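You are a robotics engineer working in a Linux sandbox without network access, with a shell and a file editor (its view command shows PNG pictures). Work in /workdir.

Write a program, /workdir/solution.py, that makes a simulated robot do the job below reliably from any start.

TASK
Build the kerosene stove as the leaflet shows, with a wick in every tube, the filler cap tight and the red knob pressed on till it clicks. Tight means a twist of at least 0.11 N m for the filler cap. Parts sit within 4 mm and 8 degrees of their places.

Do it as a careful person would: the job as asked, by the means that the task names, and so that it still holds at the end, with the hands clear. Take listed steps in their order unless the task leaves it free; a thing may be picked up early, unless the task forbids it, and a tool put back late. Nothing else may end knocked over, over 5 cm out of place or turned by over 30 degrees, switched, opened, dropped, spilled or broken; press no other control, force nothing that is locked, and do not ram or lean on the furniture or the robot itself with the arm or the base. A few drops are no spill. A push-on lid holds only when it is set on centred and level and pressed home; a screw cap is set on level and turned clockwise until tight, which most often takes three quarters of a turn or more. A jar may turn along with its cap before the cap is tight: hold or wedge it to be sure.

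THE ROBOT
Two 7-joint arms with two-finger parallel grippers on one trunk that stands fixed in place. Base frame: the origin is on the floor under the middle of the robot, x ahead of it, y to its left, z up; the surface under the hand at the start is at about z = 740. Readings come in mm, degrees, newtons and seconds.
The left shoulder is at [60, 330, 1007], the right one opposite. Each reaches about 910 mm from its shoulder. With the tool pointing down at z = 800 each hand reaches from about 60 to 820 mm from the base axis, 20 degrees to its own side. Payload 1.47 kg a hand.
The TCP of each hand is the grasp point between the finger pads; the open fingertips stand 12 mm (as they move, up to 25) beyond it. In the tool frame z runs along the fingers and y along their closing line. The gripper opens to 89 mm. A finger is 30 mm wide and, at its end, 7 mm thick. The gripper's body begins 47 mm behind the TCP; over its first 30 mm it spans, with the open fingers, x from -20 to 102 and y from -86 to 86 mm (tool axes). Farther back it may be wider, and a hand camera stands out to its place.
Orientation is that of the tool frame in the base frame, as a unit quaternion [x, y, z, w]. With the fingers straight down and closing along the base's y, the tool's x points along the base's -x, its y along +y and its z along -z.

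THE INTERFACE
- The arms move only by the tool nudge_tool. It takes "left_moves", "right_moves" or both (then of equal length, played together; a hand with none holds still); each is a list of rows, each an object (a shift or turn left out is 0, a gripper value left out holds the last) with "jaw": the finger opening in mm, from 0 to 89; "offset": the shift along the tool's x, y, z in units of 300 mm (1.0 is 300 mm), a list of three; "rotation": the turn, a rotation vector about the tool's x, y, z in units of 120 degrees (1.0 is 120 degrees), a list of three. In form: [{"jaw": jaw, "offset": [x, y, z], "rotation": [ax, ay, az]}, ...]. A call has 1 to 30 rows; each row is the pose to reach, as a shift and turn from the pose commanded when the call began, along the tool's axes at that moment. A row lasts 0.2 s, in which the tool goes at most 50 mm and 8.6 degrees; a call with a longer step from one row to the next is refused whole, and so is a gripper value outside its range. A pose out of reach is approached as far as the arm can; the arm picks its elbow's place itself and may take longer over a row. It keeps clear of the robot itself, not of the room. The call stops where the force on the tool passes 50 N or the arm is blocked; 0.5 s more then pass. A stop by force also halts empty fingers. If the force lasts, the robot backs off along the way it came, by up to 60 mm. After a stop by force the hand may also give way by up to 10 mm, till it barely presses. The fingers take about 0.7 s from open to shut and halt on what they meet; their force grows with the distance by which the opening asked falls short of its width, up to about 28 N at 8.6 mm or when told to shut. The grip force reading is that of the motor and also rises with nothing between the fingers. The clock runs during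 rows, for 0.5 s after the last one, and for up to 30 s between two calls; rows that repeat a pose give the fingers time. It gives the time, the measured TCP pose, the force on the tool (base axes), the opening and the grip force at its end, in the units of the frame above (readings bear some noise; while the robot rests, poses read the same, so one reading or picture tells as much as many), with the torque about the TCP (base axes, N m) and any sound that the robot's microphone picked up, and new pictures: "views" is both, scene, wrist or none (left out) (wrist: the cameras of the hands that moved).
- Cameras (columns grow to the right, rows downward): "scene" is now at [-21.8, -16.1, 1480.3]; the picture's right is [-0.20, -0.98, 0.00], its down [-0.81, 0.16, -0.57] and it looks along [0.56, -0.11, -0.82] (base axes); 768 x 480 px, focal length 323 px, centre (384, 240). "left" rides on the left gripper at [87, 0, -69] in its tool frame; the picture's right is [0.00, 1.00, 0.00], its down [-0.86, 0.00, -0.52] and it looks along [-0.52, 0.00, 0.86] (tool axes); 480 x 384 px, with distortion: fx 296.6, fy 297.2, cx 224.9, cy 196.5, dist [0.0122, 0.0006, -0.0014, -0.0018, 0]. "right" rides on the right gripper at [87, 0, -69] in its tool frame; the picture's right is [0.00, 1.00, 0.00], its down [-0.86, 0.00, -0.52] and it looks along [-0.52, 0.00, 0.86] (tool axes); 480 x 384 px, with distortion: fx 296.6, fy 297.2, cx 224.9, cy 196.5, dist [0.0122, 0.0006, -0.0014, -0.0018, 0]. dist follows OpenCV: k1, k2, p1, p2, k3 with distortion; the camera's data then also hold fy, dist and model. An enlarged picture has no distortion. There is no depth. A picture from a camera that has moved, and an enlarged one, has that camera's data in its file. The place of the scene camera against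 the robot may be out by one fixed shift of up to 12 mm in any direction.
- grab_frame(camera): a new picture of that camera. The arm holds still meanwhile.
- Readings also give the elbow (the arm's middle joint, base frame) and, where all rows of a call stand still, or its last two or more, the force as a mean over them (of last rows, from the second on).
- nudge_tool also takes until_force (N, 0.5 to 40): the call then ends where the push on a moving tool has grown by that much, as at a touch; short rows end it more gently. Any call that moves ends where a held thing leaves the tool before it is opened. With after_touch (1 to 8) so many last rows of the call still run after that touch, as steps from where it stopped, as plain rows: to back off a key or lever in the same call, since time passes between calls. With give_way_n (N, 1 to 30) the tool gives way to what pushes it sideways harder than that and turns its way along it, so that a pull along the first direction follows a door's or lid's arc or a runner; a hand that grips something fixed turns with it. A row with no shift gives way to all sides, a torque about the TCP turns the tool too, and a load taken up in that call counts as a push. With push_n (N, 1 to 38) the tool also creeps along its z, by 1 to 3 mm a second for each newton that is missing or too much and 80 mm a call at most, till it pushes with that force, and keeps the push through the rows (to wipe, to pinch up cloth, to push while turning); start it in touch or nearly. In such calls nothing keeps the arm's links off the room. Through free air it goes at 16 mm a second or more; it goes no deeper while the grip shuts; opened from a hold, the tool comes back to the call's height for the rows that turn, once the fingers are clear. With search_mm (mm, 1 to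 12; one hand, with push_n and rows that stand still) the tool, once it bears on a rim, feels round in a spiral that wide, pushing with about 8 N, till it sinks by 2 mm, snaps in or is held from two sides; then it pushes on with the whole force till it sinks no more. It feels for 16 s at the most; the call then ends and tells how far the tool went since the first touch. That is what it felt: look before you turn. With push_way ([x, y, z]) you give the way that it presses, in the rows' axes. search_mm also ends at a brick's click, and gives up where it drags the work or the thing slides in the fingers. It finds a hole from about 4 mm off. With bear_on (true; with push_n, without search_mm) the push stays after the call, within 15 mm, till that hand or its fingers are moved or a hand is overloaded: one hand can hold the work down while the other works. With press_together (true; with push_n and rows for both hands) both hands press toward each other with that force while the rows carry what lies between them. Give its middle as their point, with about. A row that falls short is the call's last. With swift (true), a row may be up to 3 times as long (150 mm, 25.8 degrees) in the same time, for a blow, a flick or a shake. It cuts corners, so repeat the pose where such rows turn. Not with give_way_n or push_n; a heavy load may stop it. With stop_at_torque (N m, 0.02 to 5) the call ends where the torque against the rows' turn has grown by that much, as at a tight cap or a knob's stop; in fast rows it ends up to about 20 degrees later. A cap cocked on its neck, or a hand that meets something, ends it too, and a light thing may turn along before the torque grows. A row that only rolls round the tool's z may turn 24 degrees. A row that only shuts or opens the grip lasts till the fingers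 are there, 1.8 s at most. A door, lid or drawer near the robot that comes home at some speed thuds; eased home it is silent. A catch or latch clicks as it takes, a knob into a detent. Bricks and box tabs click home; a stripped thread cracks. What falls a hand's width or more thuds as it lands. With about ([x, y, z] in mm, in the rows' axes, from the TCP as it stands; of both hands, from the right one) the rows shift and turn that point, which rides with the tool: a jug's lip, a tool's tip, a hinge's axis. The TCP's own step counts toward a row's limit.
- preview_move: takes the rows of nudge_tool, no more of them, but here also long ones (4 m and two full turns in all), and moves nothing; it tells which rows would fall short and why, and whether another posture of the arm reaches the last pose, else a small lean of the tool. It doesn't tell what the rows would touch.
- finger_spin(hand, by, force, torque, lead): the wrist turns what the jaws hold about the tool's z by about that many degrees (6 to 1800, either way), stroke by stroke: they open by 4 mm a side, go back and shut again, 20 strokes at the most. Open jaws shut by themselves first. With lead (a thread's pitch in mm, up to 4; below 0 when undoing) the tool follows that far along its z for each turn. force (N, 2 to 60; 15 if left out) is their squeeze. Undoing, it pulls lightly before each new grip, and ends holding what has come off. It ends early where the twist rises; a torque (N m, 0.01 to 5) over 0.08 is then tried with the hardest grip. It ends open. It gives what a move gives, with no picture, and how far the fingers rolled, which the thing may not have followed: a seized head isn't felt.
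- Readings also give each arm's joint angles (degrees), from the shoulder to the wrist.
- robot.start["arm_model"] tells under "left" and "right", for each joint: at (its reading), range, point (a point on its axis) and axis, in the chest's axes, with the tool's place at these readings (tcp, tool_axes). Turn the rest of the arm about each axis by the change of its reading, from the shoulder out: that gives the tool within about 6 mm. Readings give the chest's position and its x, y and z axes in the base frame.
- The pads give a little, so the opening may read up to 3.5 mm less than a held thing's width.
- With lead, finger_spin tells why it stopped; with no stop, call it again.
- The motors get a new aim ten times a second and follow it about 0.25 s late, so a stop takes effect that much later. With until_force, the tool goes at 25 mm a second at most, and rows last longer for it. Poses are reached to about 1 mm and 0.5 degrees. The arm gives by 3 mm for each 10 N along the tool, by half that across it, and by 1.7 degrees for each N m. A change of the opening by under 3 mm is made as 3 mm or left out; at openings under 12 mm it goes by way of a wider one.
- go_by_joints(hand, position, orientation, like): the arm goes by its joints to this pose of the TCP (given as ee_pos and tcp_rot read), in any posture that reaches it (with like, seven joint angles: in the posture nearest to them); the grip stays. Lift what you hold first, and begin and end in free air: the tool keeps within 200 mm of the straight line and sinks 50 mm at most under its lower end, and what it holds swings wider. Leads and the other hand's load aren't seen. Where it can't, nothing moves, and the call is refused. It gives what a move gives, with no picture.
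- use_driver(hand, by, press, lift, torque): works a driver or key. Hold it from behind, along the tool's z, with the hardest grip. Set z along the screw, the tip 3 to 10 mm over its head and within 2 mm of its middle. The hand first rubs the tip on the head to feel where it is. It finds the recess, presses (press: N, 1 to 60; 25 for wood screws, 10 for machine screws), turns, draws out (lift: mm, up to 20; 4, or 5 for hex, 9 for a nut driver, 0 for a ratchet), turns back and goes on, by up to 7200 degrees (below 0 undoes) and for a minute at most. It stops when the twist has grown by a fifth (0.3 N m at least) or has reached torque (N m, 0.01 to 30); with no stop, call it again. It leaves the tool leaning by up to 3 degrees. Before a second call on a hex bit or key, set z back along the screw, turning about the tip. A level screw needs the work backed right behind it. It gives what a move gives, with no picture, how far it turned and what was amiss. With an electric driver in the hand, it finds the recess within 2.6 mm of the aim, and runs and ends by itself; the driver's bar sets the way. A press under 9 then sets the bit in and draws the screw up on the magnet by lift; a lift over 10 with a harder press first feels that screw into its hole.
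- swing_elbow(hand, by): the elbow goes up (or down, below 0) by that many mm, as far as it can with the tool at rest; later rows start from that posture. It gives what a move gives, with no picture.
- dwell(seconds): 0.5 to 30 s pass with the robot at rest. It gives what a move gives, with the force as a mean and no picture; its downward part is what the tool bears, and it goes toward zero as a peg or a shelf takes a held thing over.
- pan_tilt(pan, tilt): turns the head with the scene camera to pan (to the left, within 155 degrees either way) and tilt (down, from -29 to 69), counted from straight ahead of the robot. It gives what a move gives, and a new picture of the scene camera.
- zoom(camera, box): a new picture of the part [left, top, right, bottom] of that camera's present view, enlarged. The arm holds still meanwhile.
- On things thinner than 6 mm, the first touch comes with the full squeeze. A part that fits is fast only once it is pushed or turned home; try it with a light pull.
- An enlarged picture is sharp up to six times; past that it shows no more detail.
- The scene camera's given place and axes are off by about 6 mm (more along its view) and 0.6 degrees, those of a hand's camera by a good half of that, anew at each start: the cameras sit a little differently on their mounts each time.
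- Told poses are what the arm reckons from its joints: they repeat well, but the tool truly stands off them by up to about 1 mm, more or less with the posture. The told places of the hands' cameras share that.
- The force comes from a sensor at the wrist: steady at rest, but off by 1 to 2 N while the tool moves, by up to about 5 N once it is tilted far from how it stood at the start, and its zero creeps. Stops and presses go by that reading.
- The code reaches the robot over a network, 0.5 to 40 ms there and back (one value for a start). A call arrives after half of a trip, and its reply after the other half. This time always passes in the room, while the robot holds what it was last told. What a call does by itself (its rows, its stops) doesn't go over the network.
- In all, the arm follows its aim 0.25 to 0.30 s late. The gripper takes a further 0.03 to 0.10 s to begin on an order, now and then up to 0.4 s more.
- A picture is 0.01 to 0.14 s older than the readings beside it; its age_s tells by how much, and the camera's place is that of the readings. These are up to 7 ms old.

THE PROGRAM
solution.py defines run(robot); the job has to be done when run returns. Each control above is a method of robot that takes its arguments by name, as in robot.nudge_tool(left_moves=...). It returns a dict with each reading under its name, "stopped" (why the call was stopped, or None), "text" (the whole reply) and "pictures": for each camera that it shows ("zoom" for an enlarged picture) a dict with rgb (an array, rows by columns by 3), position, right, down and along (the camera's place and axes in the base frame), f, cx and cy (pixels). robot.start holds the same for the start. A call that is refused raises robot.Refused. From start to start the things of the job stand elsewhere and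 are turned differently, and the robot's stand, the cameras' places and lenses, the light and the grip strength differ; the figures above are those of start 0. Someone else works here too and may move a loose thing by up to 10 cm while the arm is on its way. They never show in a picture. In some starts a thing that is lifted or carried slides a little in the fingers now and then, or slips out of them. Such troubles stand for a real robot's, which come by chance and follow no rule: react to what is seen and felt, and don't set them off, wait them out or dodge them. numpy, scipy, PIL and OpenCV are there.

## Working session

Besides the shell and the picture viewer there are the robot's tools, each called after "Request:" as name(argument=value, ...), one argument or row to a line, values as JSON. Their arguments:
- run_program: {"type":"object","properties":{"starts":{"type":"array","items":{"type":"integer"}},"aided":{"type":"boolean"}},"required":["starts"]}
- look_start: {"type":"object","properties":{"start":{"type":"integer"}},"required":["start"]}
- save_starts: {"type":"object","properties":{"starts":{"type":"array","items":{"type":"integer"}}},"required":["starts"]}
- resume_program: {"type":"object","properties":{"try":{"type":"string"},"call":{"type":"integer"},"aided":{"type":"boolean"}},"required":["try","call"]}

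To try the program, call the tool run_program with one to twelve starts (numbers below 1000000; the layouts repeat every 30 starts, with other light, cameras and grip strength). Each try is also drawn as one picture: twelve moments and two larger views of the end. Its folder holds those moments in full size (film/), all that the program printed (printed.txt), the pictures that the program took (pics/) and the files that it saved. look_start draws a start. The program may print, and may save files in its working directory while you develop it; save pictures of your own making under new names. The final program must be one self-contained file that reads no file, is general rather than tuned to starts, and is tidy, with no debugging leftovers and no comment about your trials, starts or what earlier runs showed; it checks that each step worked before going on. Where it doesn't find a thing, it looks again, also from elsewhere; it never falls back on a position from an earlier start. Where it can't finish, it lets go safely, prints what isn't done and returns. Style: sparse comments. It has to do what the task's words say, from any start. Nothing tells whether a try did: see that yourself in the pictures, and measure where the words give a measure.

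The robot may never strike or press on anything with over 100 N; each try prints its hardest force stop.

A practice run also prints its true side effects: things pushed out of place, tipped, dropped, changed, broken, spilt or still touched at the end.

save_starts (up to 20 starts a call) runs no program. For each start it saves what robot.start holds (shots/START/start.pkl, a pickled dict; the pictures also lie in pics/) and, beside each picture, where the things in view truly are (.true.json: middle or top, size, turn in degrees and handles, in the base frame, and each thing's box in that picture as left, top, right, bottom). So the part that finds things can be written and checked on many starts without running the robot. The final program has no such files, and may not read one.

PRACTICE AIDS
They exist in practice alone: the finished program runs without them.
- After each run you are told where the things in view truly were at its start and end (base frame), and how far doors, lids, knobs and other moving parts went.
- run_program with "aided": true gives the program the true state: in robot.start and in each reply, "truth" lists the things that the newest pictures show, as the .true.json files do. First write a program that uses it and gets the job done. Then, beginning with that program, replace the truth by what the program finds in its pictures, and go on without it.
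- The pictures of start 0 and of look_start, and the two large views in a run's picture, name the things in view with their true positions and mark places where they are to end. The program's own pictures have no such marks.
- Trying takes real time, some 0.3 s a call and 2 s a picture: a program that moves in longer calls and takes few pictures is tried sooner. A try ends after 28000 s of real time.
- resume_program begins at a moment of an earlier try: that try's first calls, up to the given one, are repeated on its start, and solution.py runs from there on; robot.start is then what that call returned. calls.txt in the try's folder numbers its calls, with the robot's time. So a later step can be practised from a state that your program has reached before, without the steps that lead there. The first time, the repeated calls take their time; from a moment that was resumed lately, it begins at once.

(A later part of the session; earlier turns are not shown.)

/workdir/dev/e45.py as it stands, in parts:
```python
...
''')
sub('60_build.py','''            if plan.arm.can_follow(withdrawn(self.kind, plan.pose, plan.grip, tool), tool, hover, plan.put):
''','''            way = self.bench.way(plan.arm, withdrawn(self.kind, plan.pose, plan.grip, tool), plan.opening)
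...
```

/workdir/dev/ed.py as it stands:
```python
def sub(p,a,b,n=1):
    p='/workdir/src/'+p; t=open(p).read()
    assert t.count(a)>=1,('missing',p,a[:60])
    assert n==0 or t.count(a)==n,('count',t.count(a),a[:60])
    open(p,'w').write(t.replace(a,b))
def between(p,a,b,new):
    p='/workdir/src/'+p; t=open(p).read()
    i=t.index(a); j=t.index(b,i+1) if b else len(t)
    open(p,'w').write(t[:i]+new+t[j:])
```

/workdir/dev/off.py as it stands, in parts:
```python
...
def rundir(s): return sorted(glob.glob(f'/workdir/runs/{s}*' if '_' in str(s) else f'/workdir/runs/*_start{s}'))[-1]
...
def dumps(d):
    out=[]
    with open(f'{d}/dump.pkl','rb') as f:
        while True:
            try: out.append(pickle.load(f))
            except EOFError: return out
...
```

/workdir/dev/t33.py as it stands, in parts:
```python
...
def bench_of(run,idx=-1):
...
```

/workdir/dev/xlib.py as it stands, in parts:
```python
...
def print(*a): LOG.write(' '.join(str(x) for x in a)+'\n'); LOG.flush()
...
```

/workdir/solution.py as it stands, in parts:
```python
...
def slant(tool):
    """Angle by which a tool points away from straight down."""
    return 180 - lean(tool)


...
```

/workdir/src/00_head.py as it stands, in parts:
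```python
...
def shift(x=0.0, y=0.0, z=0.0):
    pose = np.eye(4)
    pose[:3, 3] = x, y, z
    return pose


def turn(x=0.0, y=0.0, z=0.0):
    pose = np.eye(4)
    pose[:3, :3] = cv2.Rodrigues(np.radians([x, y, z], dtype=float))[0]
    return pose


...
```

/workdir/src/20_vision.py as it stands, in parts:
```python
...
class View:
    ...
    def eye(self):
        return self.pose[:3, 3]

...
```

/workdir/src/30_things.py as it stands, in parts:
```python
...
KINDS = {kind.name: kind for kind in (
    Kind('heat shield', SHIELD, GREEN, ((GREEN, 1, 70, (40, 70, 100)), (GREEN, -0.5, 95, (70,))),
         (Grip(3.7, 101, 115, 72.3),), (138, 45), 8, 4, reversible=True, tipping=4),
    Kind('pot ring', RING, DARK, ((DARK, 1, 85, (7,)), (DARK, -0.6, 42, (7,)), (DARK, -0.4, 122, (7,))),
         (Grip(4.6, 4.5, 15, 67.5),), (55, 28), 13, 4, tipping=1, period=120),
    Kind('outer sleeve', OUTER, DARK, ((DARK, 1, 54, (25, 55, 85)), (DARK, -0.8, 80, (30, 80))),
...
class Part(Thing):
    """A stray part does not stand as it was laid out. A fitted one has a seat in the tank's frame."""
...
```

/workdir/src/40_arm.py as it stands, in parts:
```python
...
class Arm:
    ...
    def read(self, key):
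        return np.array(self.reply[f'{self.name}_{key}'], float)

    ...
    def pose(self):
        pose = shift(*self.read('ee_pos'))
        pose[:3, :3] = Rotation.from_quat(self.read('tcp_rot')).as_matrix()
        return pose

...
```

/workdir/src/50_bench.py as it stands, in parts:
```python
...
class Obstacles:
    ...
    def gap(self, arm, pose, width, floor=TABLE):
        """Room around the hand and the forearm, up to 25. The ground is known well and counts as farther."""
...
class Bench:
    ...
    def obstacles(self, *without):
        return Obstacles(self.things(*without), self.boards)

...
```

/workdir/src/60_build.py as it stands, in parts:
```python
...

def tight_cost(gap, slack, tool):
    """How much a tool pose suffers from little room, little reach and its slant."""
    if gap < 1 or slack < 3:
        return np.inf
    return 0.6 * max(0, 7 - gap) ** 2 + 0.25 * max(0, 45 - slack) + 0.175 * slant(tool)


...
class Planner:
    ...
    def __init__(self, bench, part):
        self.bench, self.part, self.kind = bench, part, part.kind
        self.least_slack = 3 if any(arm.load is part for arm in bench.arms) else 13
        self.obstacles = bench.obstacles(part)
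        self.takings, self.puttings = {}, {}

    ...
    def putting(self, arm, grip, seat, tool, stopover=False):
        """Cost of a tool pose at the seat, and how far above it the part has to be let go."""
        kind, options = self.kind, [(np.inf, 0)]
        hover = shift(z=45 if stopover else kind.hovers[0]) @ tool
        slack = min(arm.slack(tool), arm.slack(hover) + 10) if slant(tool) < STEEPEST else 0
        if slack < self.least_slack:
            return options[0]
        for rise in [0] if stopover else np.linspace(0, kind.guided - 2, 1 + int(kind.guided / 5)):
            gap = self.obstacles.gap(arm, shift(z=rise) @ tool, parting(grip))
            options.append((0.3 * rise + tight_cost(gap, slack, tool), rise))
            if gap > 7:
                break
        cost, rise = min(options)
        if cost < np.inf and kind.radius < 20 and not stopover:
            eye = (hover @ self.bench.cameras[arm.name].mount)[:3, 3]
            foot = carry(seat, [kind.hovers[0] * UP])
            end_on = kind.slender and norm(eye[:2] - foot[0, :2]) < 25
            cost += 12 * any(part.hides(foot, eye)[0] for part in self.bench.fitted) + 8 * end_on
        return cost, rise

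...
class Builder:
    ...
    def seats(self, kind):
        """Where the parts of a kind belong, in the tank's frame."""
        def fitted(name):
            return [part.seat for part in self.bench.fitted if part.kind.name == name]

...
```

```bash
cd /workdir && cat dev/t33.py | head -50; cat src/05_dev.py; cat dev/build.py; cat dev/chk.py
```

```text
exec(open('/workdir/dev/off.py').read())
import types
np.set_printoptions(precision=1,suppress=True)
def log(*a): pass
def bench_of(run,idx=-1):
    d=rundir(run); ns=[n for t,n in dumps(d) if t=='bench']
    b,vs=list(notes(run))[0]
    n=ns[idx]
    class R: start={f'{h}_{k}':v for h in('left','right') for k,v in (('ee_pos',[330,370,1150]),('tcp_rot',[0,1,0,0]))}
    b.arms=[Arm(R,'left'),Arm(R,'right')]
    for a in b.arms: a.aim=a.home
    b.map_ground(vs)
    first=list(notes(run))
    b.tank=Part(STOVE,n['tank']); b.loose,b.fitted,b.fixtures=(things_of(n[g]) for g in ('loose','fitted','fixtures'))
    for t in b.fixtures:
        if t.shape is LEAFLET_BULK: t.__class__=Leaflet
    b.bounds=ConvexHull(np.vstack([b.tank.cloud]+[t.pose[:3,3] for t in b.fixtures if t.shape is not LEAFLET_BULK]+[t.middle for t in b.loose]+[b.boards])[:,:2]).equations
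    return b
if __name__=='__main__':
    run,name,count=sys.argv[1],sys.argv[2],int(sys.argv[3])
    b=bench_of(run,int(sys.argv[4]) if len(sys.argv)>4 else -1); kind=KINDS[name]
    B=Builder.__new__(Builder); B.bench=b
    b.loose=[p for p in b.loose if p.kind is not kind or p.pose[2,2]>.9]
    seat=b.tank.pose@B.free_seats(kind)[0]
    rng=np.random.default_rng(1); ob=b.obstacles(); tree=cKDTree(b.boards[:,:2]); done=0
    print('fitted',[p.kind.name for p in b.fitted])
    while done<count:
        mode=rng.choice(['wall','edge','shelf'] if name=='wick' else ['wall','edge'])
        a=rng.uniform(150,330); c=b.tank.pose[:2,3]
        if mode=='wall': xy=c+polar(111.2+kind.radius+rng.choice([0,0,8,20]),a); z=TABLE; ang=a+rng.choice([90,-90])
        elif mode=='shelf': xy=c+polar(68.3+kind.radius+rng.choice([0,0,8,20]),a); z=TABLE+55; ang=a+rng.choice([90,-90])
        else:
            p=c+polar(rng.uniform(130,260),a); d,i=tree.query(p)
            if not 25<d<50: continue
            n=(p-b.boards[i,:2])/d; xy=b.boards[i,:2]+n*(kind.radius-3+rng.choice([0,0,6])); z=TABLE; ang=np.degrees(np.arctan2(n[1],n[0]))+rng.choice([90,-90])
        part=Part(kind,shift(*xy,z)@kind.rest(90,ang),stray=True)
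        if kind.shape.distance(carry(inverse(part.pose),ob.points)).min()<-1: continue
        if mode=='wall' and ob.rooms(kind,part.pose)[1].min()<-4: continue
        done+=1; t=time.time(); story=[]
        for step in range(4):
            pl=Planner(b,part); plans=pl.plans(part.pose,seat)
            if plans: story.append(f'direct {plans[0].cost:.0f}'); break
            p=next(pl.stopovers(seat),None)
            if p: story.append(f'stopover {p.cost:.0f} {type(p.grip).__name__}'); break
            s=pl.shoves(); s=s and s[0]
            if not s: story.append('STUCK'); break
            way=s[-1][:3,3]; story.append(f'shove {norm(way):.0f} ax{abs(way@part.pose[:3,2])/norm(way):.0f} slant{slant(s[2]):.0f} o{s[3]}')
            part.pose=shift(*way*(1-10/norm(way)))@part.pose
            if norm(part.middle[:2]-c)>112: part.pose=part.flat()
        print(mode,xy,'r%.0f'%norm(xy-c),story,'%.0fs'%(time.time()-t),flush=True)
import os  #DEV
VIEWS = [0]  #DEV
def note_view(view, picture):  #DEV
    VIEWS[0] += 1; view.number = VIEWS[0]  #DEV
    dump('view', (view.number, view.camera.name, view.hands, view.links))  #DEV
def dump(tag, data):  #DEV
    if LOG:  #DEV
        with open('dump.pkl', 'ab') as f: pickle.dump((tag, data), f)  #DEV
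def note_bench(bench, views, tag='bench'):  #DEV
    dump(tag, dict(views=[v.number for v in views], cameras={n: (c.error, c.white) for n, c in bench.cameras.items()}, tank=bench.tank.pose, boards=bench.boards,  #DEV
                   **{g: [(t.kind.name, t.pose, t.seat) if isinstance(t, Part) else ('leaflet' if t.shape is LEAFLET_BULK else 'holder', t.pose, None) for t in getattr(bench, g)] for g in ('loose', 'fitted', 'fixtures')}))  #DEV
def name_of(shape): return next((n for n, s in globals().items() if s is shape and n.isupper()), None)  #DEV
FITS = [0]  #DEV
def note_fit(tag, fit, before):  #DEV
    FITS[0] += 1; q = fit.quality(); ims = []  #DEV
    d = fit.pose @ inverse(before)  #DEV
    each = [(o.view.camera.name[0], int(o.count), round(float(o.support(np.zeros((1, 6)), 1.5)[0] / (o.count + 5)), 2)) for o in fit.outlines()]  #DEV
    log(f'  fit{FITS[0]} {tag} q {q:.2f}', each, 'at', fit.pose[:3, 3], 'd', fit.pose[:3, 3] - before[:3, 3], 'rot', turn_of(d).round(1), 'lean %.1f' % lean(fit.pose), 'sd', fit.spread[:5])  #DEV
    if tag != 'tank': dump('fit', dict(n=FITS[0], tag=tag, shape=name_of(fit.shape), start=fit.start, before=before, pose=fit.pose, axes=fit.axes, doubt=fit.doubt, q=q, views=[(v.number, v.pose, v.play) for v in fit.views], others=[(name_of(o.shape), o.pose) for o in fit.others]))  #DEV
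    if tag == 'tank' and q > 0.55: return  #DEV
    for o in fit.outlines(5.0):  #DEV
        im = ((o.view.rgb / 255) ** 0.75 * 255).astype(np.uint8)[..., ::-1].copy()  #DEV
        for p in o.pixels: cv2.circle(im, tuple(np.round(p).astype(int).tolist()), 1, (255, 0, 255), -1)  #DEV
        ims.append(cv2.resize(im, None, fx=384 / im.shape[0], fy=384 / im.shape[0], interpolation=cv2.INTER_AREA))  #DEV
    if ims: cv2.imwrite(f'fit{FITS[0]:03d}_{tag}.jpg', np.hstack(ims), [cv2.IMWRITE_JPEG_QUALITY, 80])  #DEV
import sys,glob,re
# usage: build.py [final] | build.py files...
a=sys.argv[1:]
final=a[:1]==['final']
files=sorted(glob.glob('/workdir/src/[0-9]*.py')) if not a or final else a
t=''.join(open(f).read() for f in files)
if final:
    t='\n'.join(l for l in t.split('\n') if not l.rstrip().endswith('#DEV'))
    t=re.sub(r'\n{4,}','\n\n\n',t).rstrip()+'\n'
open('/workdir/solution.py','w').write(t)
compile(t,'solution.py','exec'); print(len(t.split('\n')),'lines')
import sys,re,glob,numpy as np
for d in sorted(glob.glob(f'/workdir/runs/{sys.argv[1]}_*')):
    try: L=open(d+'/log.txt').read().split('\n')
    except FileNotFoundError: continue
    tw=[l.split()[-1] for l in L if 'twist 0' in l or 'twist -' in l]
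    snap=[re.search(r'F \[(.*?)\]',l)[1].split(',')[-1] for l in L if 'snap' in l]
    wide=sum('160.36' in l and 'way' in l for l in L); kind=None; odd=[]
    for l in L:
        m=re.match(r'==== (.*) go (\d)',l)
        if m: kind=m[1]
        m=re.search(r'fit(\d+) seated q (\S+) .* d \[(.*?)\] rot \[(.*?)\] lean (\S+)',l)
        if m:
            v=np.array(m[3].split(),float)
            if np.hypot(*v[:2])>2 or abs(v[2])>2 or float(m[2])<0.4: odd.append((kind,m[1],m[2],v.round(1).tolist()))
    sounds=[re.findall(r"'([^']*(?:thud|crack|knock)[^']*)'",l) for l in L]; sounds=[s[0][:50] for s in sounds if s]
    pecks=sum(bool(re.match(r'lowered to \S+ peck [1-9]',l)) for l in L)
    print(d[-3:],'twist',tw[-1:],'snap',snap,'wide',wide,'pecks',pecks,odd,sounds,[l for l in L if 'VmHWM' in l][-1][-16:-6])
```

```bash
cd /workdir && cat > dev/t40.py <<'EOF'
exec(open('/workdir/dev/t33.py').read().split("if __name__")[0])
for run in sys.argv[1:]:
    b=bench_of(run); d=rundir(run)
    fits=[n for t,n in dumps(d) if t=='fit' and n['tag']=='held' and n['shape']=='SHIELD']
    kind=KINDS['heat shield']; grip=kind.grips[0]
    b.loose=[]; b.fitted=[]
    B=Builder.__new__(Builder); B.bench=b
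    for name in ('inner sleeve','flame spreader','outer sleeve'):
        p=Part(KINDS[name],np.eye(4)); p.seat=B.seats(KINDS[name])[0]; b.fitted.append(p)
    ob=b.obstacles(); seat=b.tank.pose@B.seats(kind)[0]; arm=b.arms[1]
    for tilt in (12,22):
      for hang in (0,1,2,3,-2):
        for side in (1,-1):
            take=grip.pose(tilt,side)@turn(x=hang)
            print(run,tilt,hang,side,[round(float(max(ob.gap(arm,shift(z=r)@seat@turn(z=a)@take,12) for a in range(0,360,30))),1) for r in (0,2)])
    break
EOF
python3 dev/t40.py 042_start225 2>&1 | tail -24
```

```text
042_start225 12 0 1 [1.4, 1.9]
042_start225 12 0 -1 [1.4, 1.9]
042_start225 12 1 1 [1.5, 1.5]
042_start225 12 1 -1 [1.1, 2.2]
042_start225 12 2 1 [1.1, 1.1]
042_start225 12 2 -1 [0.9, 2.5]
042_start225 12 3 1 [0.8, 0.7]
042_start225 12 3 -1 [0.7, 2.6]
042_start225 12 -2 1 [0.9, 2.5]
042_start225 12 -2 -1 [1.1, 1.1]
042_start225 22 0 1 [1.9, 1.9]
042_start225 22 0 -1 [1.9, 1.9]
042_start225 22 1 1 [1.5, 1.5]
042_start225 22 1 -1 [2.1, 2.3]
042_start225 22 2 1 [1.1, 1.1]
042_start225 22 2 -1 [2.0, 2.6]
042_start225 22 3 1 [0.7, 0.7]
042_start225 22 3 -1 [1.8, 3.0]
042_start225 22 -2 1 [2.0, 2.6]
042_start225 22 -2 -1 [1.1, 1.1]
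```

```bash
cd /workdir && cp -r src src_bak_1350 && python3 - <<'EOF'
import sys; sys.path.insert(0,'dev')
from ed import *
f='60_build.py'
sub(f,'''    """How much a tool pose suffers from little room, little reach and its slant."""
    if gap < 1 or slack < 3:
        return np.inf
    return 0.6''','''    """How much a tool pose suffers from little room, little reach and its slant."""
    if gap < least_gap or slack < 3:
        return np.inf
    return 0.6''')
sub(f,'def tight_cost(gap, slack, tool):','def tight_cost(gap, slack, tool, least_gap=1):')
sub(f,'''        self.least_slack = 3 if any(arm.load is part for arm in bench.arms) else 13
''','''        self.least_gap, self.least_slack = (0, 3) if any(arm.load is part for arm in bench.arms) else (1, 13)
''')
sub(f,'tight_cost(gap, slack, tool), rise))','tight_cost(gap, slack, tool, self.least_gap), rise))')
EOF
python3 dev/build.py final && python3 -m pyflakes solution.py; awk 'length>120' solution.py | wc -l; grep -n "log(\|dump(\|note_\|DEV\|pickle\|open(" solution.py
```

```text
2350 lines
0
397:        logs = 2 * np.log(self.blurred(1.0) + 0.03)
1611:                        self.note_holder(part)
1617:    def note_holder(self, part):
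python3.13: No module named pyflakes
```

```bash
cd /workdir && sed -n 1,110p solution.py
```

```text
"""Assembles the kerosene stove in the leaflet's order. Units: mm, degrees, N, N m."""
import contextlib
import functools
import itertools
from dataclasses import dataclass, replace

import cv2
import numpy as np
from scipy.spatial import ConvexHull, cKDTree
from scipy.spatial.transform import Rotation

TABLE = 740.0
BOARD, SHELF = TABLE + 9.0, TABLE + 55.0
UP = np.array([0.0, 0.0, 1.0])


class Trouble(Exception):
    """A step did not work."""


class Hopeless(Exception):
    """Another go would not help."""


# ---------------------------------------------------------------- poses (4 x 4)

def shift(x=0.0, y=0.0, z=0.0):
    pose = np.eye(4)
    pose[:3, 3] = x, y, z
    return pose


def turn(x=0.0, y=0.0, z=0.0):
    pose = np.eye(4)
    pose[:3, :3] = cv2.Rodrigues(np.radians([x, y, z], dtype=float))[0]
    return pose


def motion(change):
    return shift(*change[:3]) @ turn(*change[3:])


def turn_of(pose):
    return Rotation.from_matrix(pose[:3, :3]).as_rotvec(degrees=True)


def inverse(pose):
    return np.linalg.inv(pose)


def row_count(a, b, speed):
    """How many rows the step from a to b is worth, at that many mm a row."""
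    return max(norm(b[:3, 3] - a[:3, 3]) / speed, norm(turn_of(inverse(a) @ b)) / 7.8, 1e-6)


def carry(pose, points):
    return np.asarray(points) @ pose[:3, :3].T + pose[:3, 3]


def norm(vectors):
    return np.linalg.norm(vectors, axis=-1)


def polar(radius, angle):
    return radius * np.cos(np.radians(angle)), radius * np.sin(np.radians(angle))


def lean(pose):
    """Angle between the pose's z axis and the vertical."""
    return float(np.degrees(np.arccos(np.clip(pose[2, 2], -1, 1))))


def slant(tool):
    """Angle by which a tool points away from straight down."""
    return 180 - lean(tool)


def heading(pose):
    return np.degrees(np.arctan2(-pose[0, 1], pose[1, 1]))


def tool_down(yaw, tilt=0.0):
    """Tool orientation; a tilt above 0 swings the fingers toward the camera's side."""
    return turn(z=yaw) @ turn(y=180 + tilt)


# ---------------------------------------------------------------- shapes

def circle(x, y, radius, z, count):
    angle = (np.arange(count) + 0.5) * 2 * np.pi / count
    cos, sin = np.cos(angle), np.sin(angle)
    return np.stack([x + radius * cos, y + radius * sin, z + 0 * cos], 1), np.stack([-sin, cos, 0 * cos], 1)


def segment(start, end, count):
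    start, way = np.array(start, float), np.subtract(end, start)
    return start + np.outer((np.arange(count) + 0.5) / count, way), np.tile(way / norm(way), (count, 1))


class Shape:
    """Upright tubes (x, y, radius, bore, bottom, top) and the edges that show in a picture:
    rims (x, y, radius, z), the sides of walls (x, y, radius, bottom, top) and lines (start, end).
    Holes is the size of the dots on a perforated one."""

    def __init__(self, tubes=(), rims=(), walls=(), lines=(), holes=0.0):
        self.tubes, self.rims, self.walls, self.lines = list(tubes), list(rims), list(walls), list(lines)
        self.holes = holes

    def __add__(self, other):
        return Shape(self.tubes + other.tubes, self.rims + other.rims, self.walls + other.walls,
```

```bash
cd /workdir && cat src/40_arm.py | grep -v '#DEV'
```

```text
# ---------------------------------------------------------------- arms

class Arm:
    """Its load lay in the tool's frame as taken and now lies at hold; felt is how far it hung below at a touch."""
    WRIST_BACK, WRIST_ASIDE, UPPER, FORE = 247.0, 76.0, 297.7, 351.2
    NEAR, FAR = 160.0, 636.0
    HOME_JOINTS = [-9, -36, 0, 118, 0, 97, 81]

    def __init__(self, robot, name):
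        self.robot, self.name = robot, name
        self.side = 1 if name == 'left' else -1
        self.shoulder = np.array([60.0, 330.0 * self.side, 1007.0])
        self.reply = robot.start
        self.aim = self.pose
        self.home = shift(330, 370 * self.side, 1150) @ tool_down(-90 * self.side)
        self.wide = shift(*self.shoulder) @ turn(z=60 * self.side) @ shift(*-self.shoulder) @ self.home
        self.load = self.grip = self.taken = self.hold = self.felt = None

    def read(self, key):
        return np.array(self.reply[f'{self.name}_{key}'], float)

    @property
    def pose(self):
        pose = shift(*self.read('ee_pos'))
        pose[:3, :3] = Rotation.from_quat(self.read('tcp_rot')).as_matrix()
        return pose

    @property
    def width(self):
        return float(self.read('width'))

    @property
    def empty(self):
        return self.width < 1.5

    def at(self, pose):
        return np.allclose(self.aim, pose, rtol=0.01, atol=0.05)

    def crosses(self, pose):
        """Whether the hand would come near the other one's home."""
        return (self.side * carry(pose, [[0, 0, 0], [0, 0, -self.WRIST_BACK]])[:, 1]).min() < -160

    def bearing(self, point):
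        return np.degrees(np.arctan2(point[1] - self.shoulder[1], point[0] - self.shoulder[0]))

    def winding(self, pose):
        """Roll of the wrist, 0 to 360; the last joint's stops lie at both ends."""
        return (heading(pose) - self.bearing(pose[:3, 3])) % 360

    def wrist(self, pose):
        flange = carry(pose, [0, 0, -self.WRIST_BACK]) - self.shoulder
        aside = flange - pose[:3, 2] * (flange @ pose[:3, 2])
        return flange - self.WRIST_ASIDE * aside / norm(aside)

    def links(self):
        """Points along the upper arm and the forearm."""
        elbow, wrist = self.read('elbow'), self.shoulder + self.wrist(self.pose)
        return np.vstack([np.linspace(self.shoulder, elbow, 6), np.linspace(elbow, wrist, 7)])

    def bend(self, pose):
        """Angle by which the tool points below the forearm's axis; near 0 the wrist may flip over."""
        wrist = self.wrist(pose)
        span = norm(wrist)
        at_wrist = np.arccos(min(1, (span ** 2 + self.FORE ** 2 - self.UPPER ** 2) / (2 * span * self.FORE)))
        pitch = np.arcsin(wrist[2] / span) - at_wrist - np.radians(12.7)
        return np.degrees(np.arcsin(pose[:3, 2] @ np.r_[wrist[:2] / norm(wrist[:2]) * np.sin(pitch), -np.cos(pitch)]))

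    def slack(self, pose):
        """How far inside the arm's reach a pose lies."""
        span = norm(self.wrist(pose))
        if not self.NEAR < span < self.FAR:
            return min(self.FAR - span, span - self.NEAR)
        return min(self.FAR - span, span - self.NEAR, 3 * (160 - abs(self.winding(pose) - 180)), 3 * self.bend(pose))

    def within_reach(self, pose):
        for _ in range(4):
            wrist = self.wrist(pose)
            excess = norm(wrist) - np.clip(norm(wrist), self.NEAR, self.FAR)
            if not excess:
                break
            pose = shift(*polar(-excess, self.bearing(pose[:3, 3]))) @ pose
        return pose

    def between(self, a, b, fractions):
        """Poses on the way from a to b that keep within reach, and the wrist bent and off its stops."""
        lean_a, lean_b = (turn(z=-heading(p)) @ shift(*-p[:3, 3]) @ p for p in (a, b))
        swing = turn_of(inverse(lean_a) @ lean_b)
        wind_a, wind_b = self.winding(a), self.winding(b)
        least_bend, poses = min(25, self.bend(a), self.bend(b)), []
        for s in fractions:
            point = a[:3, 3] + s * (b[:3, 3] - a[:3, 3])
            yaw = self.bearing(point) + wind_a + s * (wind_b - wind_a)
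            pose = shift(*point) @ turn(z=yaw) @ lean_a @ turn(*s * swing)
            if 0.001 < s < 0.999:
                lack = max(0, least_bend - self.bend(pose))
                pose = shift(*point) @ turn(*polar(lack, self.bearing(point) + 90)) @ shift(*-point) @ pose
                pose = self.within_reach(pose)
            poses.append(pose)
        return poses

    def glide(self, a, b, speed=45.0, ramp=2):
        """Rows of an eased move."""
        marks = np.linspace(0, 1, 25)
        probe = self.between(a, b, marks)
        cost = np.cumsum([0] + [row_count(p, q, speed) for p, q in zip(probe, probe[1:])])
        count = int(np.ceil(cost[-1])) + ramp
        middle = np.arange(count) + 0.5
        steps = np.minimum(1, np.minimum(middle, count - middle) / max(ramp, 0.5))
        poses = [a]
        for pose in self.between(a, b, np.interp(np.cumsum(steps) / steps.sum() * cost[-1], cost, marks)):
            last, parts = poses[-1], int(row_count(poses[-1], pose, 45) / 1.08) + 1
            step = inverse(last) @ pose
            poses += [last @ motion(np.r_[step[:3, 3], turn_of(step)] * (i + 1) / parts) for i in range(parts)]
        return poses[1:]

    def rows(self, poses, jaw=None):
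        rows, swing = [], np.zeros(3)
        for pose in poses:
            step = inverse(self.aim) @ pose
            short = turn_of(step)
            swing = min(short, short * (1 - 360 / max(norm(short), 1e-6)), key=lambda way: norm(way - swing))
            rows.append({'offset': (step[:3, 3] / 300).tolist(), 'rotation': (swing / 120).tolist()})
        return rows if jaw is None else [{**row, 'jaw': float(jaw)} for row in rows]

    def play(self, poses, jaw=None, **options):
        """Runs through the poses; gives the reason for a stop, or None."""
        while poses:
            count = 1
            while count < min(30, len(poses)) and norm(turn_of(inverse(self.aim) @ poses[count])) < 170:
                count += 1
            part, poses = poses[:count], poses[count:]
            self.reply = self.robot.nudge_tool(**{f'{self.name}_moves': self.rows(part, jaw)}, **options)
            self.aim = part[-1]
            stop = self.reply['stopped'] or ('out of reach' if 'out of reach' in self.reply['text'] else None)
            if stop or 'push_n' in options:
                self.aim = self.pose
            if self.load and self.empty:
                part, self.load = self.load, None
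                part.pose = self.pose @ self.hold
                raise Trouble(f'the {part.kind.name} slipped out of the fingers')
            if stop:
                return stop
        return None

    def settle(self):
        """Corrects the commanded pose where a stop has left it unknown."""
        goal = self.aim
        for _ in range(3):
            miss = inverse(goal) @ self.pose
            if norm(miss[:3, 3]) < 1.5 and norm(turn_of(miss)) < 0.8:
                return
            self.aim = self.pose
            if self.feel(goal):
                break
        if norm(self.pose[:3, 3] - goal[:3, 3]) > 3:
            self.aim = self.pose
            raise Trouble(f'the {self.name} hand did not reach its place')

    def move(self, *goals, jaw=None, speed=45.0, rest=2):
        poses = []
        for a, b in zip((self.aim,) + goals, goals):
            poses += self.glide(a, b, speed)
        stop = self.play(poses + [goals[-1]] * rest, jaw)
        if stop:
            raise Trouble(stop)
        self.settle()

    def feel(self, goal, speed=4.0, force=4.0):
        """A slow move that ends at a touch; tells whether it did."""
        self.play(self.glide(self.aim, goal, speed, 1) + [goal], until_force=force)
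        return bool(self.reply['stopped'])

    def jaws(self, opening):
        self.play([self.aim] * 3, opening)
        return self.width

    def can_follow(self, *goals):
        marks = np.linspace(0, 1, 30 // len(goals) + 1)[1:]
        poses = [pose for a, b in zip((self.aim,) + goals, goals) for pose in self.between(a, b, marks)]
        text = self.robot.preview_move(**{f'{self.name}_moves': self.rows(poses)})['text']
        return 'every row is in reach' in text

    @property
    def twisted(self):
        joints = self.read('joint angles')
        return abs(joints[2]) > 55 or abs(joints[4]) > 110 or joints[5] < 0

    def untwist(self):
        """Goes home by the joints, into a posture with the elbow up."""
        self.reply = self.robot.go_by_joints(
            hand=self.name, position=self.home[:3, 3].tolist(), like=self.HOME_JOINTS,
            orientation=Rotation.from_matrix(self.home[:3, :3]).as_quat().tolist())
        self.aim = self.pose

    def raise_elbow(self):
        wrist = self.wrist(self.aim)
        span = norm(wrist)
        along = (span ** 2 + self.UPPER ** 2 - self.FORE ** 2) / (2 * span)
        across = np.sqrt(max(self.UPPER ** 2 - along ** 2, 0))
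        top = self.shoulder[2] + (along * wrist[2] + across * norm(wrist[:2])) / span
        sag = top - self.read('elbow')[2]
        if sag > 20:
            with contextlib.suppress(self.robot.Refused):
                self.reply = self.robot.swing_elbow(hand=self.name, by=float(sag))
```

Request:
run_program(
  starts=[227,228,229,230,231,232,233,234,235,236],
)

```text
start 227: the program ran to its end; ended at 986 s after 635 calls; force stops 0; side effects: none; picture: runs/043_start227/film.png
truly, at the start (base frame, mm): stove tank middle [570.0, 58.0, 790.0], turned -180.0 degrees; wick middle [378.0, 430.0, 776.0], turned -87.0 degrees; wick middle [380.0, 391.0, 776.0], turned -87.0 degrees; wick middle [382.0, 351.0, 776.0], turned -87.0 degrees; wick middle [385.0, 311.0, 776.0], turned -87.0 degrees; wick middle [387.0, 271.0, 776.0], turned -87.0 degrees; wick middle [419.0, 433.0, 776.0], turned -87.0 degrees; wick middle [422.0, 393.0, 776.0], turned -87.0 degrees; wick middle [424.0, 353.0, 776.0], turned -87.0 degrees; wick middle [427.0, 313.0, 776.0], turned -87.0 degrees; wick middle [429.0, 273.0, 776.0], turned -87.0 degrees; inner sleeve middle [739.0, -132.0, 788.0], turned 126.0 degrees; outer sleeve middle [420.0, -301.0, 799.0], turned 41.0 degrees; heat shield middle [688.0, -297.0, 806.0], turned -82.0 degrees; flame spreader middle [578.0, -142.0, 762.0], turned -84.0 degrees; stove leg middle [415.0, -149.0, 818.0], turned -84.0 degrees
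truly, at the end (base frame, mm): stove tank middle [569.0, 59.0, 790.0], turned 180.0 degrees; wick middle [527.0, 45.0, 838.0], turned -142.0 degrees; wick middle [543.0, 23.0, 838.0], turned -132.0 degrees; wick middle [568.0, 14.0, 838.0], turned -118.0 degrees; wick middle [595.0, 23.0, 838.0], turned -112.0 degrees; wick middle [611.0, 45.0, 838.0], turned -108.0 degrees; wick middle [527.0, 72.0, 838.0], turned -107.0 degrees; wick middle [543.0, 94.0, 838.0], turned -122.0 degrees; wick middle [569.0, 102.0, 838.0], turned -112.0 degrees; wick middle [596.0, 94.0, 838.0], turned -107.0 degrees; wick middle [610.0, 71.0, 838.0], turned -102.0 degrees; inner sleeve middle [569.0, 58.0, 853.0], turned 145.0 degrees; outer sleeve middle [569.0, 58.0, 853.0], turned 76.0 degrees; heat shield middle [569.0, 59.0, 852.0], turned -56.0 degrees; flame spreader middle [568.0, 58.0, 901.0], turned -65.0 degrees; stove leg middle [487.0, 106.0, 864.0], turned -65.0 degrees
The stove is built.

start 228: the program ran to its end; ended at 1080 s after 677 calls; force stops 0; side effects: none; picture: runs/043_start228/film.png
truly, at the start (base frame, mm): stove tank middle [458.0, 74.0, 790.0], turned -92.0 degrees; wick middle [240.0, 382.0, 776.0], turned -92.0 degrees; wick middle [239.0, 342.0, 776.0], turned -92.0 degrees; wick middle [237.0, 302.0, 776.0], turned -92.0 degrees; wick middle [284.0, 460.0, 776.0], turned -92.0 degrees; wick middle [283.0, 420.0, 776.0], turned -92.0 degrees; wick middle [282.0, 380.0, 776.0], turned -92.0 degrees; wick middle [281.0, 340.0, 776.0], turned -92.0 degrees; wick middle [279.0, 300.0, 776.0], turned -92.0 degrees; inner sleeve middle [512.0, -109.0, 791.0], turned 22.0 degrees; outer sleeve middle [241.0, -241.0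, 799.0], turned 5.0 degrees; heat shield middle [429.0, -344.0, 806.0], turned 131.0 degrees; flame spreader middle [416.0, -180.0, 762.0], turned 14.0 degrees; stove leg middle [250.0, -130.0, 818.0], turned -90.0 degrees; stove leg middle [295.0, -130.0, 818.0], turned -90.0 degrees; stove leg middle [340.0, -130.0, 818.0], turned -90.0 degrees
truly, at the end (base frame, mm): stove tank middle [458.0, 73.0, 790.0], turned -92.0 degrees; wick middle [473.0, 115.0, 838.0], turned -119.0 degrees; wick middle [493.0, 47.0, 838.0], turned -54.0 degrees; wick middle [471.0, 31.0, 838.0], turned -109.0 degrees; inner sleeve middle [458.0, 74.0, 853.0], turned 40.0 degrees; outer sleeve middle [458.0, 74.0, 853.0], turned -78.0 degrees; heat shield middle [458.0, 73.0, 852.0], turned 177.0 degrees; flame spreader middle [459.0, 75.0, 901.0], turned 47.0 degrees; stove leg middle [408.0, -7.0, 864.0], turned -72.0 degrees; stove leg middle [413.0, 157.0, 864.0], turned -71.0 degrees; stove leg middle [553.0, 70.0, 864.0], turned -82.0 degrees; pot ring middle [459.0, 74.0, 933.0], turned 148.0 degrees; filler cap middle [503.0, -9.0, 810.0], turned -34.0 degrees; wick knob middle [364.0, 76.0, 817.0], turned -98.0 degrees; wick board middle [379.0, 358.0, 753.0], turned -92.0 degrees; burner board middle [385.0, -235.0, 759.0], turned -90.0 degrees
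Trying again: the flame spreader is not where it was.
The stove is built.

start 229: the program ran to its end; ended at 1005 s after 647 calls; force stops 0; side effects: none; picture: runs/043_start229/film.png
truly, at the start (base frame, mm): stove tank middle [531.0, 7.0, 790.0], turned 15.0 degrees; wick middle [395.0, 405.0, 776.0], turned -90.0 degrees; wick middle [395.0, 365.0, 776.0], turned -90.0 degrees; wick middle [395.0, 325.0, 776.0], turned -90.0 degrees; wick middle [395.0, 285.0, 776.0], turned -90.0 degrees; wick middle [395.0, 245.0, 776.0], turned -90.0 degrees; wick middle [437.0, 405.0, 776.0], turned -90.0 degrees; wick middle [437.0, 365.0, 776.0], turned -90.0 degrees; wick middle [437.0, 325.0, 776.0], turned -90.0 degrees; wick middle [437.0, 285.0, 776.0], turned -90.0 degrees; wick middle [437.0, 245.0, 776.0], turned -90.0 degrees; inner sleeve middle [772.0, -154.0, 782.0], turned 60.0 degrees; outer sleeve middle [441.0, -447.0, 797.0], turned -64.0 degrees; heat shield middle [637.0, -358.0, 806.0], turned 16.0 degrees; flame spreader middle [563.0, -190.0, 762.0], turned -90.0 degrees; stove leg middle [400.0, -180.0, 818.0], turned -90.0 degrees
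truly, at the end (base frame, mm): stove tank middle [531.0, 7.0, 790.0], turned 15.0 degrees; wick middle [487.0, 9.0, 838.0], turned -145.0 degrees; wick middle [496.0, 35.0, 838.0], turned -135.0 degrees; wick middle [519.0, 49.0, 838.0], turned -125.0 degrees; wick middle [547.0, 48.0, 838.0], turned -110.0 degrees; wick middle [567.0, 30.0, 838.0], turned -105.0 degrees; wick middle [494.0, -17.0, 838.0], turned -144.0 degrees; wick middle [515.0, -34.0, 838.0], turned -135.0 degrees; wick middle [542.0, -36.0, 838.0], turned -125.0 degrees; wick middle [565.0, -20.0, 838.0], turned -118.0 degrees; wick middle [575.0, 4.0, 838.0], turned -110.0 degrees; inner sleeve middle [531.0, 8.0, 853.0], turned 79.0 degrees; outer sleeve middle [530.0, 8.0, 853.0], turned -11.0 degrees; heat shield middle [530.0, 8.0, 852.0], turned 52.0 degrees; flame spreader middle [531.0, 9.0, 901.0], turned -70.0 degrees; stove leg middle [463.0, -60.0, 864.0], turned -71.0 degrees
The stove is built.

start 230: the program ran to its end; ended at 1057 s after 662 calls; force stops 0; side effects: none; picture: runs/043_start230/film.png
truly, at the start (base frame, mm): stove tank middle [410.0, 67.0, 790.0], turned -90.0 degrees; wick middle [256.0, 468.0, 776.0], turned -97.0 degrees; wick middle [251.0, 428.0, 776.0], turned -97.0 degrees; wick middle [246.0, 388.0, 776.0], turned -97.0 degrees; wick middle [242.0, 348.0, 776.0], turned -97.0 degrees; wick middle [237.0, 309.0, 776.0], turned -97.0 degrees; wick middle [297.0, 463.0, 776.0], turned -97.0 degrees; wick middle [293.0, 423.0, 776.0], turned -97.0 degrees; wick middle [288.0, 383.0, 776.0], turned -97.0 degrees; wick middle [284.0, 344.0, 776.0], turned -97.0 degrees; wick middle [279.0, 304.0, 776.0], turned -97.0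 degrees; inner sleeve middle [577.0, 0.0, 782.0], turned 166.0 degrees; outer sleeve middle [256.0, -289.0, 799.0], turned -177.0 degrees; heat shield middle [499.0, -357.0, 805.0], turned -128.0 degrees; flame spreader middle [413.0, -140.0, 762.0], turned -90.0 degrees; stove leg middle [250.0, -130.0, 818.0], turned -90.0 degrees
truly, at the end (base frame, mm): stove tank middle [411.0, 66.0, 790.0], turned -90.0 degrees; wick middle [424.0, 108.0, 838.0], turned -132.0 degrees; wick middle [425.0, 24.0, 838.0], turned -127.0 degrees; inner sleeve middle [411.0, 66.0, 853.0], turned 179.0 degrees; outer sleeve middle [411.0, 67.0, 853.0], turned -26.0 degrees; heat shield middle [411.0, 66.0, 852.0], turned -69.0 degrees; flame spreader middle [411.0, 66.0, 901.0], turned -71.0 degrees; stove leg middle [363.0, -16.0, 864.0], turned -71.0 degrees; stove leg middle [364.0, 149.0, 864.0], turned -70.0 degrees; stove leg middle [505.0, 66.0, 864.0], turned -90.0 degrees; pot ring middle [411.0, 67.0, 933.0], turned -90.0 degrees; filler cap middle [457.0, -16.0, 810.0], turned 138.0 degrees; wick knob middle [317.0, 67.0, 817.0], turned -23.0 degrees; wick board middle [383.0, 352.0, 753.0], turned -97.0 degrees; burner board middle [385.0, -235.0, 759.0], turned -90.0 degrees
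Trying again: the inner sleeve is not where it was.
The stove is built.

start 231: the program ran to its end; ended at 1131 s after 723 calls; force stops 0; side effects: none; picture: runs/043_start231/film.png
truly, at the start (base frame, mm): stove tank middle [468.0, -29.0, 790.0], turned -90.0 degrees; wick middle [308.0, 362.0, 776.0], turned -91.0 degrees; wick middle [307.0, 322.0, 776.0], turned -91.0 degrees; wick middle [306.0, 282.0, 776.0], turned -91.0 degrees; wick middle [305.0, 242.0, 776.0], turned -91.0 degrees; wick middle [304.0, 202.0, 776.0], turned -91.0 degrees; wick middle [350.0, 361.0, 776.0], turned -91.0 degrees; wick middle [349.0, 321.0, 776.0], turned -91.0 degrees; wick middle [348.0, 281.0, 776.0], turned -91.0 degrees; wick middle [347.0, 241.0, 776.0], turned -91.0 degrees; wick middle [346.0, 201.0, 776.0], turned -91.0 degrees; inner sleeve middle [559.0, -262.0, 791.0], turned -90.0 degrees; outer sleeve middle [294.0, -386.0, 799.0], turned 27.0 degrees; heat shield middle [531.0, -423.0, 806.0], turned 75.0 degrees; flame spreader middle [466.0, -253.0, 762.0], turned 32.0 degrees; stove leg middle [295.0, -225.0, 818.0], turned -89.0 degrees
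truly, at the end (base frame, mm): stove tank middle [467.0, -29.0, 790.0], turned -91.0 degrees; wick middle [481.0, 13.0, 838.0], turned -112.0 degrees; wick middle [432.0, -54.0, 838.0], turned -141.0 degrees; wick middle [454.0, -70.0, 838.0], turned -137.0 degrees; wick middle [481.0, -71.0, 838.0], turned -124.0 degrees; wick middle [502.0, -56.0, 838.0], turned -117.0 degrees; wick middle [511.0, -30.0, 838.0], turned -107.0 degrees; inner sleeve middle [467.0, -29.0, 853.0], turned -60.0 degrees; outer sleeve middle [467.0, -30.0, 853.0], turned 78.0 degrees; heat shield middle [467.0, -30.0, 852.0], turned 126.0 degrees; flame spreader middle [467.0, -29.0, 901.0], turned 56.0 degrees; stove leg middle [419.0, -111.0, 864.0], turned -85.0 degrees; stove leg middle [421.0, 54.0, 864.0], turned -60.0 degrees; stove leg middle [562.0, -30.0, 864.0], turned -66.0 degrees; pot ring middle [468.0, -29.0, 933.0], turned -91.0 degrees; filler cap middle [514.0, -111.0, 810.0], turned 115.0 degrees
Trying again: the red knob is not where it was.
Trying again: the wick slipped out of the fingers.
The stove is built.

start 232: the program ran to its end; ended at 1071 s after 652 calls; force stops 0; side effects: none; picture: runs/043_start232/film.png
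truly, at the start (base frame, mm): stove tank middle [526.0, 48.0, 790.0], turned -83.0 degrees; wick middle [418.0, 454.0, 776.0], turned -90.0 degrees; wick middle [418.0, 414.0, 776.0], turned -90.0 degrees; wick middle [418.0, 374.0, 776.0], turned -90.0 degrees; wick middle [418.0, 334.0, 776.0], turned -90.0 degrees; wick middle [418.0, 294.0, 776.0], turned -90.0 degrees; wick middle [460.0, 454.0, 776.0], turned -90.0 degrees; wick middle [460.0, 414.0, 776.0], turned -90.0 degrees; wick middle [460.0, 374.0, 776.0], turned -90.0 degrees; wick middle [460.0, 334.0, 776.0], turned -90.0 degrees; wick middle [460.0, 294.0, 776.0], turned -90.0 degrees; inner sleeve middle [735.0, -29.0, 782.0], turned -130.0 degrees; outer sleeve middle [433.0, -386.0, 798.0], turned -3.0 degrees; heat shield middle [654.0, -351.0, 805.0], turned -163.0 degrees; flame spreader middle [563.0, -140.0, 762.0], turned -90.0 degrees; stove leg middle [400.0, -130.0, 818.0], turned -90.0 degrees
truly, at the end (base frame, mm): stove tank middle [526.0, 48.0, 790.0], turned -83.0 degrees; wick middle [482.0, 43.0, 838.0], turned -148.0 degrees; wick middle [495.0, 18.0, 838.0], turned -137.0 degrees; wick middle [517.0, 5.0, 838.0], turned -133.0 degrees; wick middle [545.0, 8.0, 838.0], turned -122.0 degrees; wick middle [565.0, 27.0, 838.0], turned -113.0 degrees; wick middle [488.0, 69.0, 838.0], turned -138.0 degrees; wick middle [508.0, 87.0, 838.0], turned -128.0 degrees; wick middle [534.0, 91.0, 838.0], turned -122.0 degrees; wick middle [559.0, 78.0, 838.0], turned -107.0 degrees; wick middle [570.0, 54.0, 838.0], turned -113.0 degrees; inner sleeve middle [526.0, 47.0, 853.0], turned -109.0 degrees; outer sleeve middle [527.0, 48.0, 853.0], turned 47.0 degrees; heat shield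 middle [526.0, 47.0, 852.0], turned -132.0 degrees; flame spreader middle [525.0, 47.0, 901.0], turned -78.0 degrees; stove leg middle [469.0, 124.0, 864.0], turned -73.0 degrees
The stove is built.

start 233: the program ran to its end; ended at 1075 s after 670 calls; force stops 0; side effects: none; picture: runs/043_start233/film.png
truly, at the start (base frame, mm): stove tank middle [505.0, 125.0, 790.0], turned -90.0 degrees; wick middle [295.0, 505.0, 776.0], turned -90.0 degrees; wick middle [295.0, 465.0, 776.0], turned -90.0 degrees; wick middle [295.0, 425.0, 776.0], turned -90.0 degrees; wick middle [295.0, 385.0, 776.0], turned -90.0 degrees; wick middle [295.0, 345.0, 776.0], turned -90.0 degrees; wick middle [337.0, 505.0, 776.0], turned -90.0 degrees; wick middle [337.0, 465.0, 776.0], turned -90.0 degrees; wick middle [337.0, 425.0, 776.0], turned -90.0 degrees; wick middle [337.0, 385.0, 776.0], turned -90.0 degrees; wick middle [337.0, 345.0, 776.0], turned -90.0 degrees; inner sleeve middle [692.0, -36.0, 782.0], turned -11.0 degrees; outer sleeve middle [286.0, -266.0, 799.0], turned -27.0 degrees; heat shield middle [554.0, -312.0, 804.0], turned -150.0 degrees; flame spreader middle [456.0, -94.0, 762.0], turned -90.0 degrees; stove leg middle [293.0, -84.0, 818.0], turned -90.0 degrees
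truly, at the end (base frame, mm): stove tank middle [506.0, 125.0, 790.0], turned -90.0 degrees; wick middle [462.0, 125.0, 838.0], turned -150.0 degrees; wick middle [470.0, 98.0, 838.0], turned -150.0 degrees; wick middle [493.0, 83.0, 838.0], turned -139.0 degrees; wick middle [520.0, 83.0, 838.0], turned -156.0 degrees; wick middle [542.0, 99.0, 838.0], turned -70.0 degrees; wick middle [470.0, 150.0, 838.0], turned -145.0 degrees; wick middle [492.0, 167.0, 838.0], turned -135.0 degrees; wick middle [520.0, 167.0, 838.0], turned -130.0 degrees; wick middle [542.0, 151.0, 838.0], turned -124.0 degrees; wick middle [550.0, 125.0, 838.0], turned -115.0 degrees; inner sleeve middle [506.0, 125.0, 853.0], turned 14.0 degrees; outer sleeve middle [507.0, 124.0, 853.0], turned 89.0 degrees; heat shield middle [506.0, 125.0, 852.0], turned -104.0 degrees; flame spreader middle [507.0, 125.0, 901.0], turned -76.0 degrees; stove leg middle [458.0, 206.0, 864.0], turned -49.0 degrees
Trying again: the inner sleeve is not where it was.
The stove is built.

start 234: the program ran to its end; ended at 981 s after 617 calls; force stops 0; side effects: none; picture: runs/043_start234/film.png
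truly, at the start (base frame, mm): stove tank middle [486.0, -95.0, 790.0], turned -100.0 degrees; wick middle [367.0, 314.0, 776.0], turned -94.0 degrees; wick middle [364.0, 274.0, 776.0], turned -94.0 degrees; wick middle [361.0, 234.0, 776.0], turned -94.0 degrees; wick middle [359.0, 194.0, 776.0], turned -94.0 degrees; wick middle [356.0, 154.0, 776.0], turned -94.0 degrees; wick middle [409.0, 311.0, 776.0], turned -94.0 degrees; wick middle [406.0, 271.0, 776.0], turned -94.0 degrees; wick middle [403.0, 231.0, 776.0], turned -94.0 degrees; wick middle [400.0, 191.0, 776.0], turned -94.0 degrees; wick middle [397.0, 151.0, 776.0], turned -94.0 degrees; inner sleeve middle [720.0, -200.0, 782.0], turned -157.0 degrees; outer sleeve middle [357.0, -523.0, 796.0], turned -123.0 degrees; heat shield middle [671.0, -460.0, 804.0], turned -44.0 degrees; flame spreader middle [513.0, -290.0, 762.0], turned -90.0 degrees; stove leg middle [350.0, -280.0, 818.0], turned -90.0 degrees
truly, at the end (base frame, mm): stove tank middle [487.0, -93.0, 790.0], turned -99.0 degrees; wick middle [443.0, -86.0, 838.0], turned -144.0 degrees; wick middle [456.0, -62.0, 838.0], turned -129.0 degrees; wick middle [480.0, -50.0, 838.0], turned -119.0 degrees; wick middle [507.0, -55.0, 838.0], turned -114.0 degrees; wick middle [526.0, -74.0, 838.0], turned -103.0 degrees; wick middle [447.0, -113.0, 838.0], turned -139.0 degrees; wick middle [466.0, -133.0, 838.0], turned -134.0 degrees; wick middle [493.0, -137.0, 838.0], turned -123.0 degrees; wick middle [517.0, -125.0, 838.0], turned -119.0 degrees; wick middle [529.0, -101.0, 838.0], turned -108.0 degrees; inner sleeve middle [487.0, -94.0, 853.0], turned -140.0 degrees; outer sleeve middle [487.0, -93.0, 853.0], turned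 -61.0 degrees; heat shield middle [486.0, -94.0, 852.0], turned -4.0 degrees; flame spreader middle [487.0, -94.0, 901.0], turned -64.0 degrees; stove leg middle [426.0, -167.0, 864.0], turned -75.0 degrees
The stove is built.

start 235: the program ran to its end; ended at 961 s after 612 calls; force stops 0; side effects: none; picture: runs/043_start235/film.png
truly, at the start (base frame, mm): stove tank middle [484.0, 18.0, 790.0], turned -7.0 degrees; wick middle [295.0, 405.0, 776.0], turned -90.0 degrees; wick middle [295.0, 365.0, 776.0], turned -90.0 degrees; wick middle [295.0, 325.0, 776.0], turned -90.0 degrees; wick middle [295.0, 285.0, 776.0], turned -90.0 degrees; wick middle [295.0, 245.0, 776.0], turned -90.0 degrees; wick middle [337.0, 405.0, 776.0], turned -90.0 degrees; wick middle [337.0, 365.0, 776.0], turned -90.0 degrees; wick middle [337.0, 325.0, 776.0], turned -90.0 degrees; wick middle [337.0, 285.0, 776.0], turned -90.0 degrees; wick middle [337.0, 245.0, 776.0], turned -90.0 degrees; inner sleeve middle [598.0, -162.0, 789.0], turned -114.0 degrees; outer sleeve middle [311.0, -351.0, 799.0], turned 123.0 degrees; heat shield middle [550.0, -395.0, 805.0], turned -60.0 degrees; flame spreader middle [463.0, -190.0, 762.0], turned -90.0 degrees; stove leg middle [300.0, -180.0, 818.0], turned -90.0 degrees
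truly, at the end (base frame, mm): stove tank middle [485.0, 19.0, 790.0], turned -7.0 degrees; wick middle [441.0, 10.0, 838.0], turned -139.0 degrees; wick middle [455.0, -13.0, 838.0], turned 3.0 degrees; wick middle [480.0, -24.0, 838.0], turned -127.0 degrees; wick middle [506.0, -20.0, 838.0], turned -157.0 degrees; wick middle [525.0, 0.0, 838.0], turned -107.0 degrees; wick middle [444.0, 38.0, 838.0], turned -137.0 degrees; wick middle [464.0, 58.0, 838.0], turned -132.0 degrees; wick middle [490.0, 63.0, 838.0], turned -122.0 degrees; wick middle [515.0, 50.0, 838.0], turned -107.0 degrees; wick middle [529.0, 28.0, 838.0], turned -107.0 degrees; inner sleeve middle [485.0, 20.0, 853.0], turned -92.0 degrees; outer sleeve middle [485.0, 19.0, 853.0], turned -162.0 degrees; heat shield middle [485.0, 18.0, 852.0], turned -18.0 degrees; flame spreader middle [486.0, 20.0, 901.0], turned -72.0 degrees; stove leg middle [397.0, -18.0, 864.0], turned -74.0 degrees
The stove is built.

start 236: the program ran to its end; ended at 1028 s after 659 calls; force stops 0; side effects: none; picture: runs/043_start236/film.png
truly, at the start (base frame, mm): stove tank middle [427.0, -27.0, 790.0], turned -89.0 degrees; wick middle [315.0, 355.0, 776.0], turned -91.0 degrees; wick middle [314.0, 315.0, 776.0], turned -91.0 degrees; wick middle [314.0, 275.0, 776.0], turned -91.0 degrees; wick middle [313.0, 235.0, 776.0], turned -91.0 degrees; wick middle [313.0, 195.0, 776.0], turned -91.0 degrees; wick middle [357.0, 355.0, 776.0], turned -91.0 degrees; wick middle [356.0, 315.0, 776.0], turned -91.0 degrees; wick middle [356.0, 275.0, 776.0], turned -91.0 degrees; wick middle [355.0, 235.0, 776.0], turned -91.0 degrees; wick middle [355.0, 195.0, 776.0], turned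 -91.0 degrees; inner sleeve middle [579.0, -254.0, 791.0], turned -177.0 degrees; outer sleeve middle [290.0, -487.0, 796.0], turned 119.0 degrees; heat shield middle [540.0, -503.0, 804.0], turned 44.0 degrees; flame spreader middle [463.0, -263.0, 762.0], turned 113.0 degrees; stove leg middle [303.0, -237.0, 818.0], turned -90.0 degrees
truly, at the end (base frame, mm): stove tank middle [427.0, -27.0, 790.0], turned -89.0 degrees; wick middle [383.0, -28.0, 838.0], turned -140.0 degrees; wick middle [392.0, -53.0, 838.0], turned -135.0 degrees; wick middle [414.0, -68.0, 838.0], turned -130.0 degrees; wick middle [442.0, -68.0, 838.0], turned -115.0 degrees; wick middle [463.0, -52.0, 838.0], turned -105.0 degrees; wick middle [391.0, -2.0, 838.0], turned -140.0 degrees; wick middle [412.0, 15.0, 838.0], turned -130.0 degrees; wick middle [440.0, 16.0, 838.0], turned -119.0 degrees; wick middle [462.0, 0.0, 838.0], turned -110.0 degrees; wick middle [471.0, -26.0, 838.0], turned -104.0 degrees; inner sleeve middle [426.0, -27.0, 853.0], turned -145.0 degrees; outer sleeve middle [427.0, -27.0, 853.0], turned -157.0 degrees; heat shield middle [427.0, -26.0, 852.0], turned 106.0 degrees; flame spreader middle [426.0, -27.0, 901.0], turned 146.0 degrees; stove leg middle [378.0, 54.0, 864.0], turned -59.0 degrees
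Trying again: the heat shield slipped out of the fingers.
The stove is built.
```

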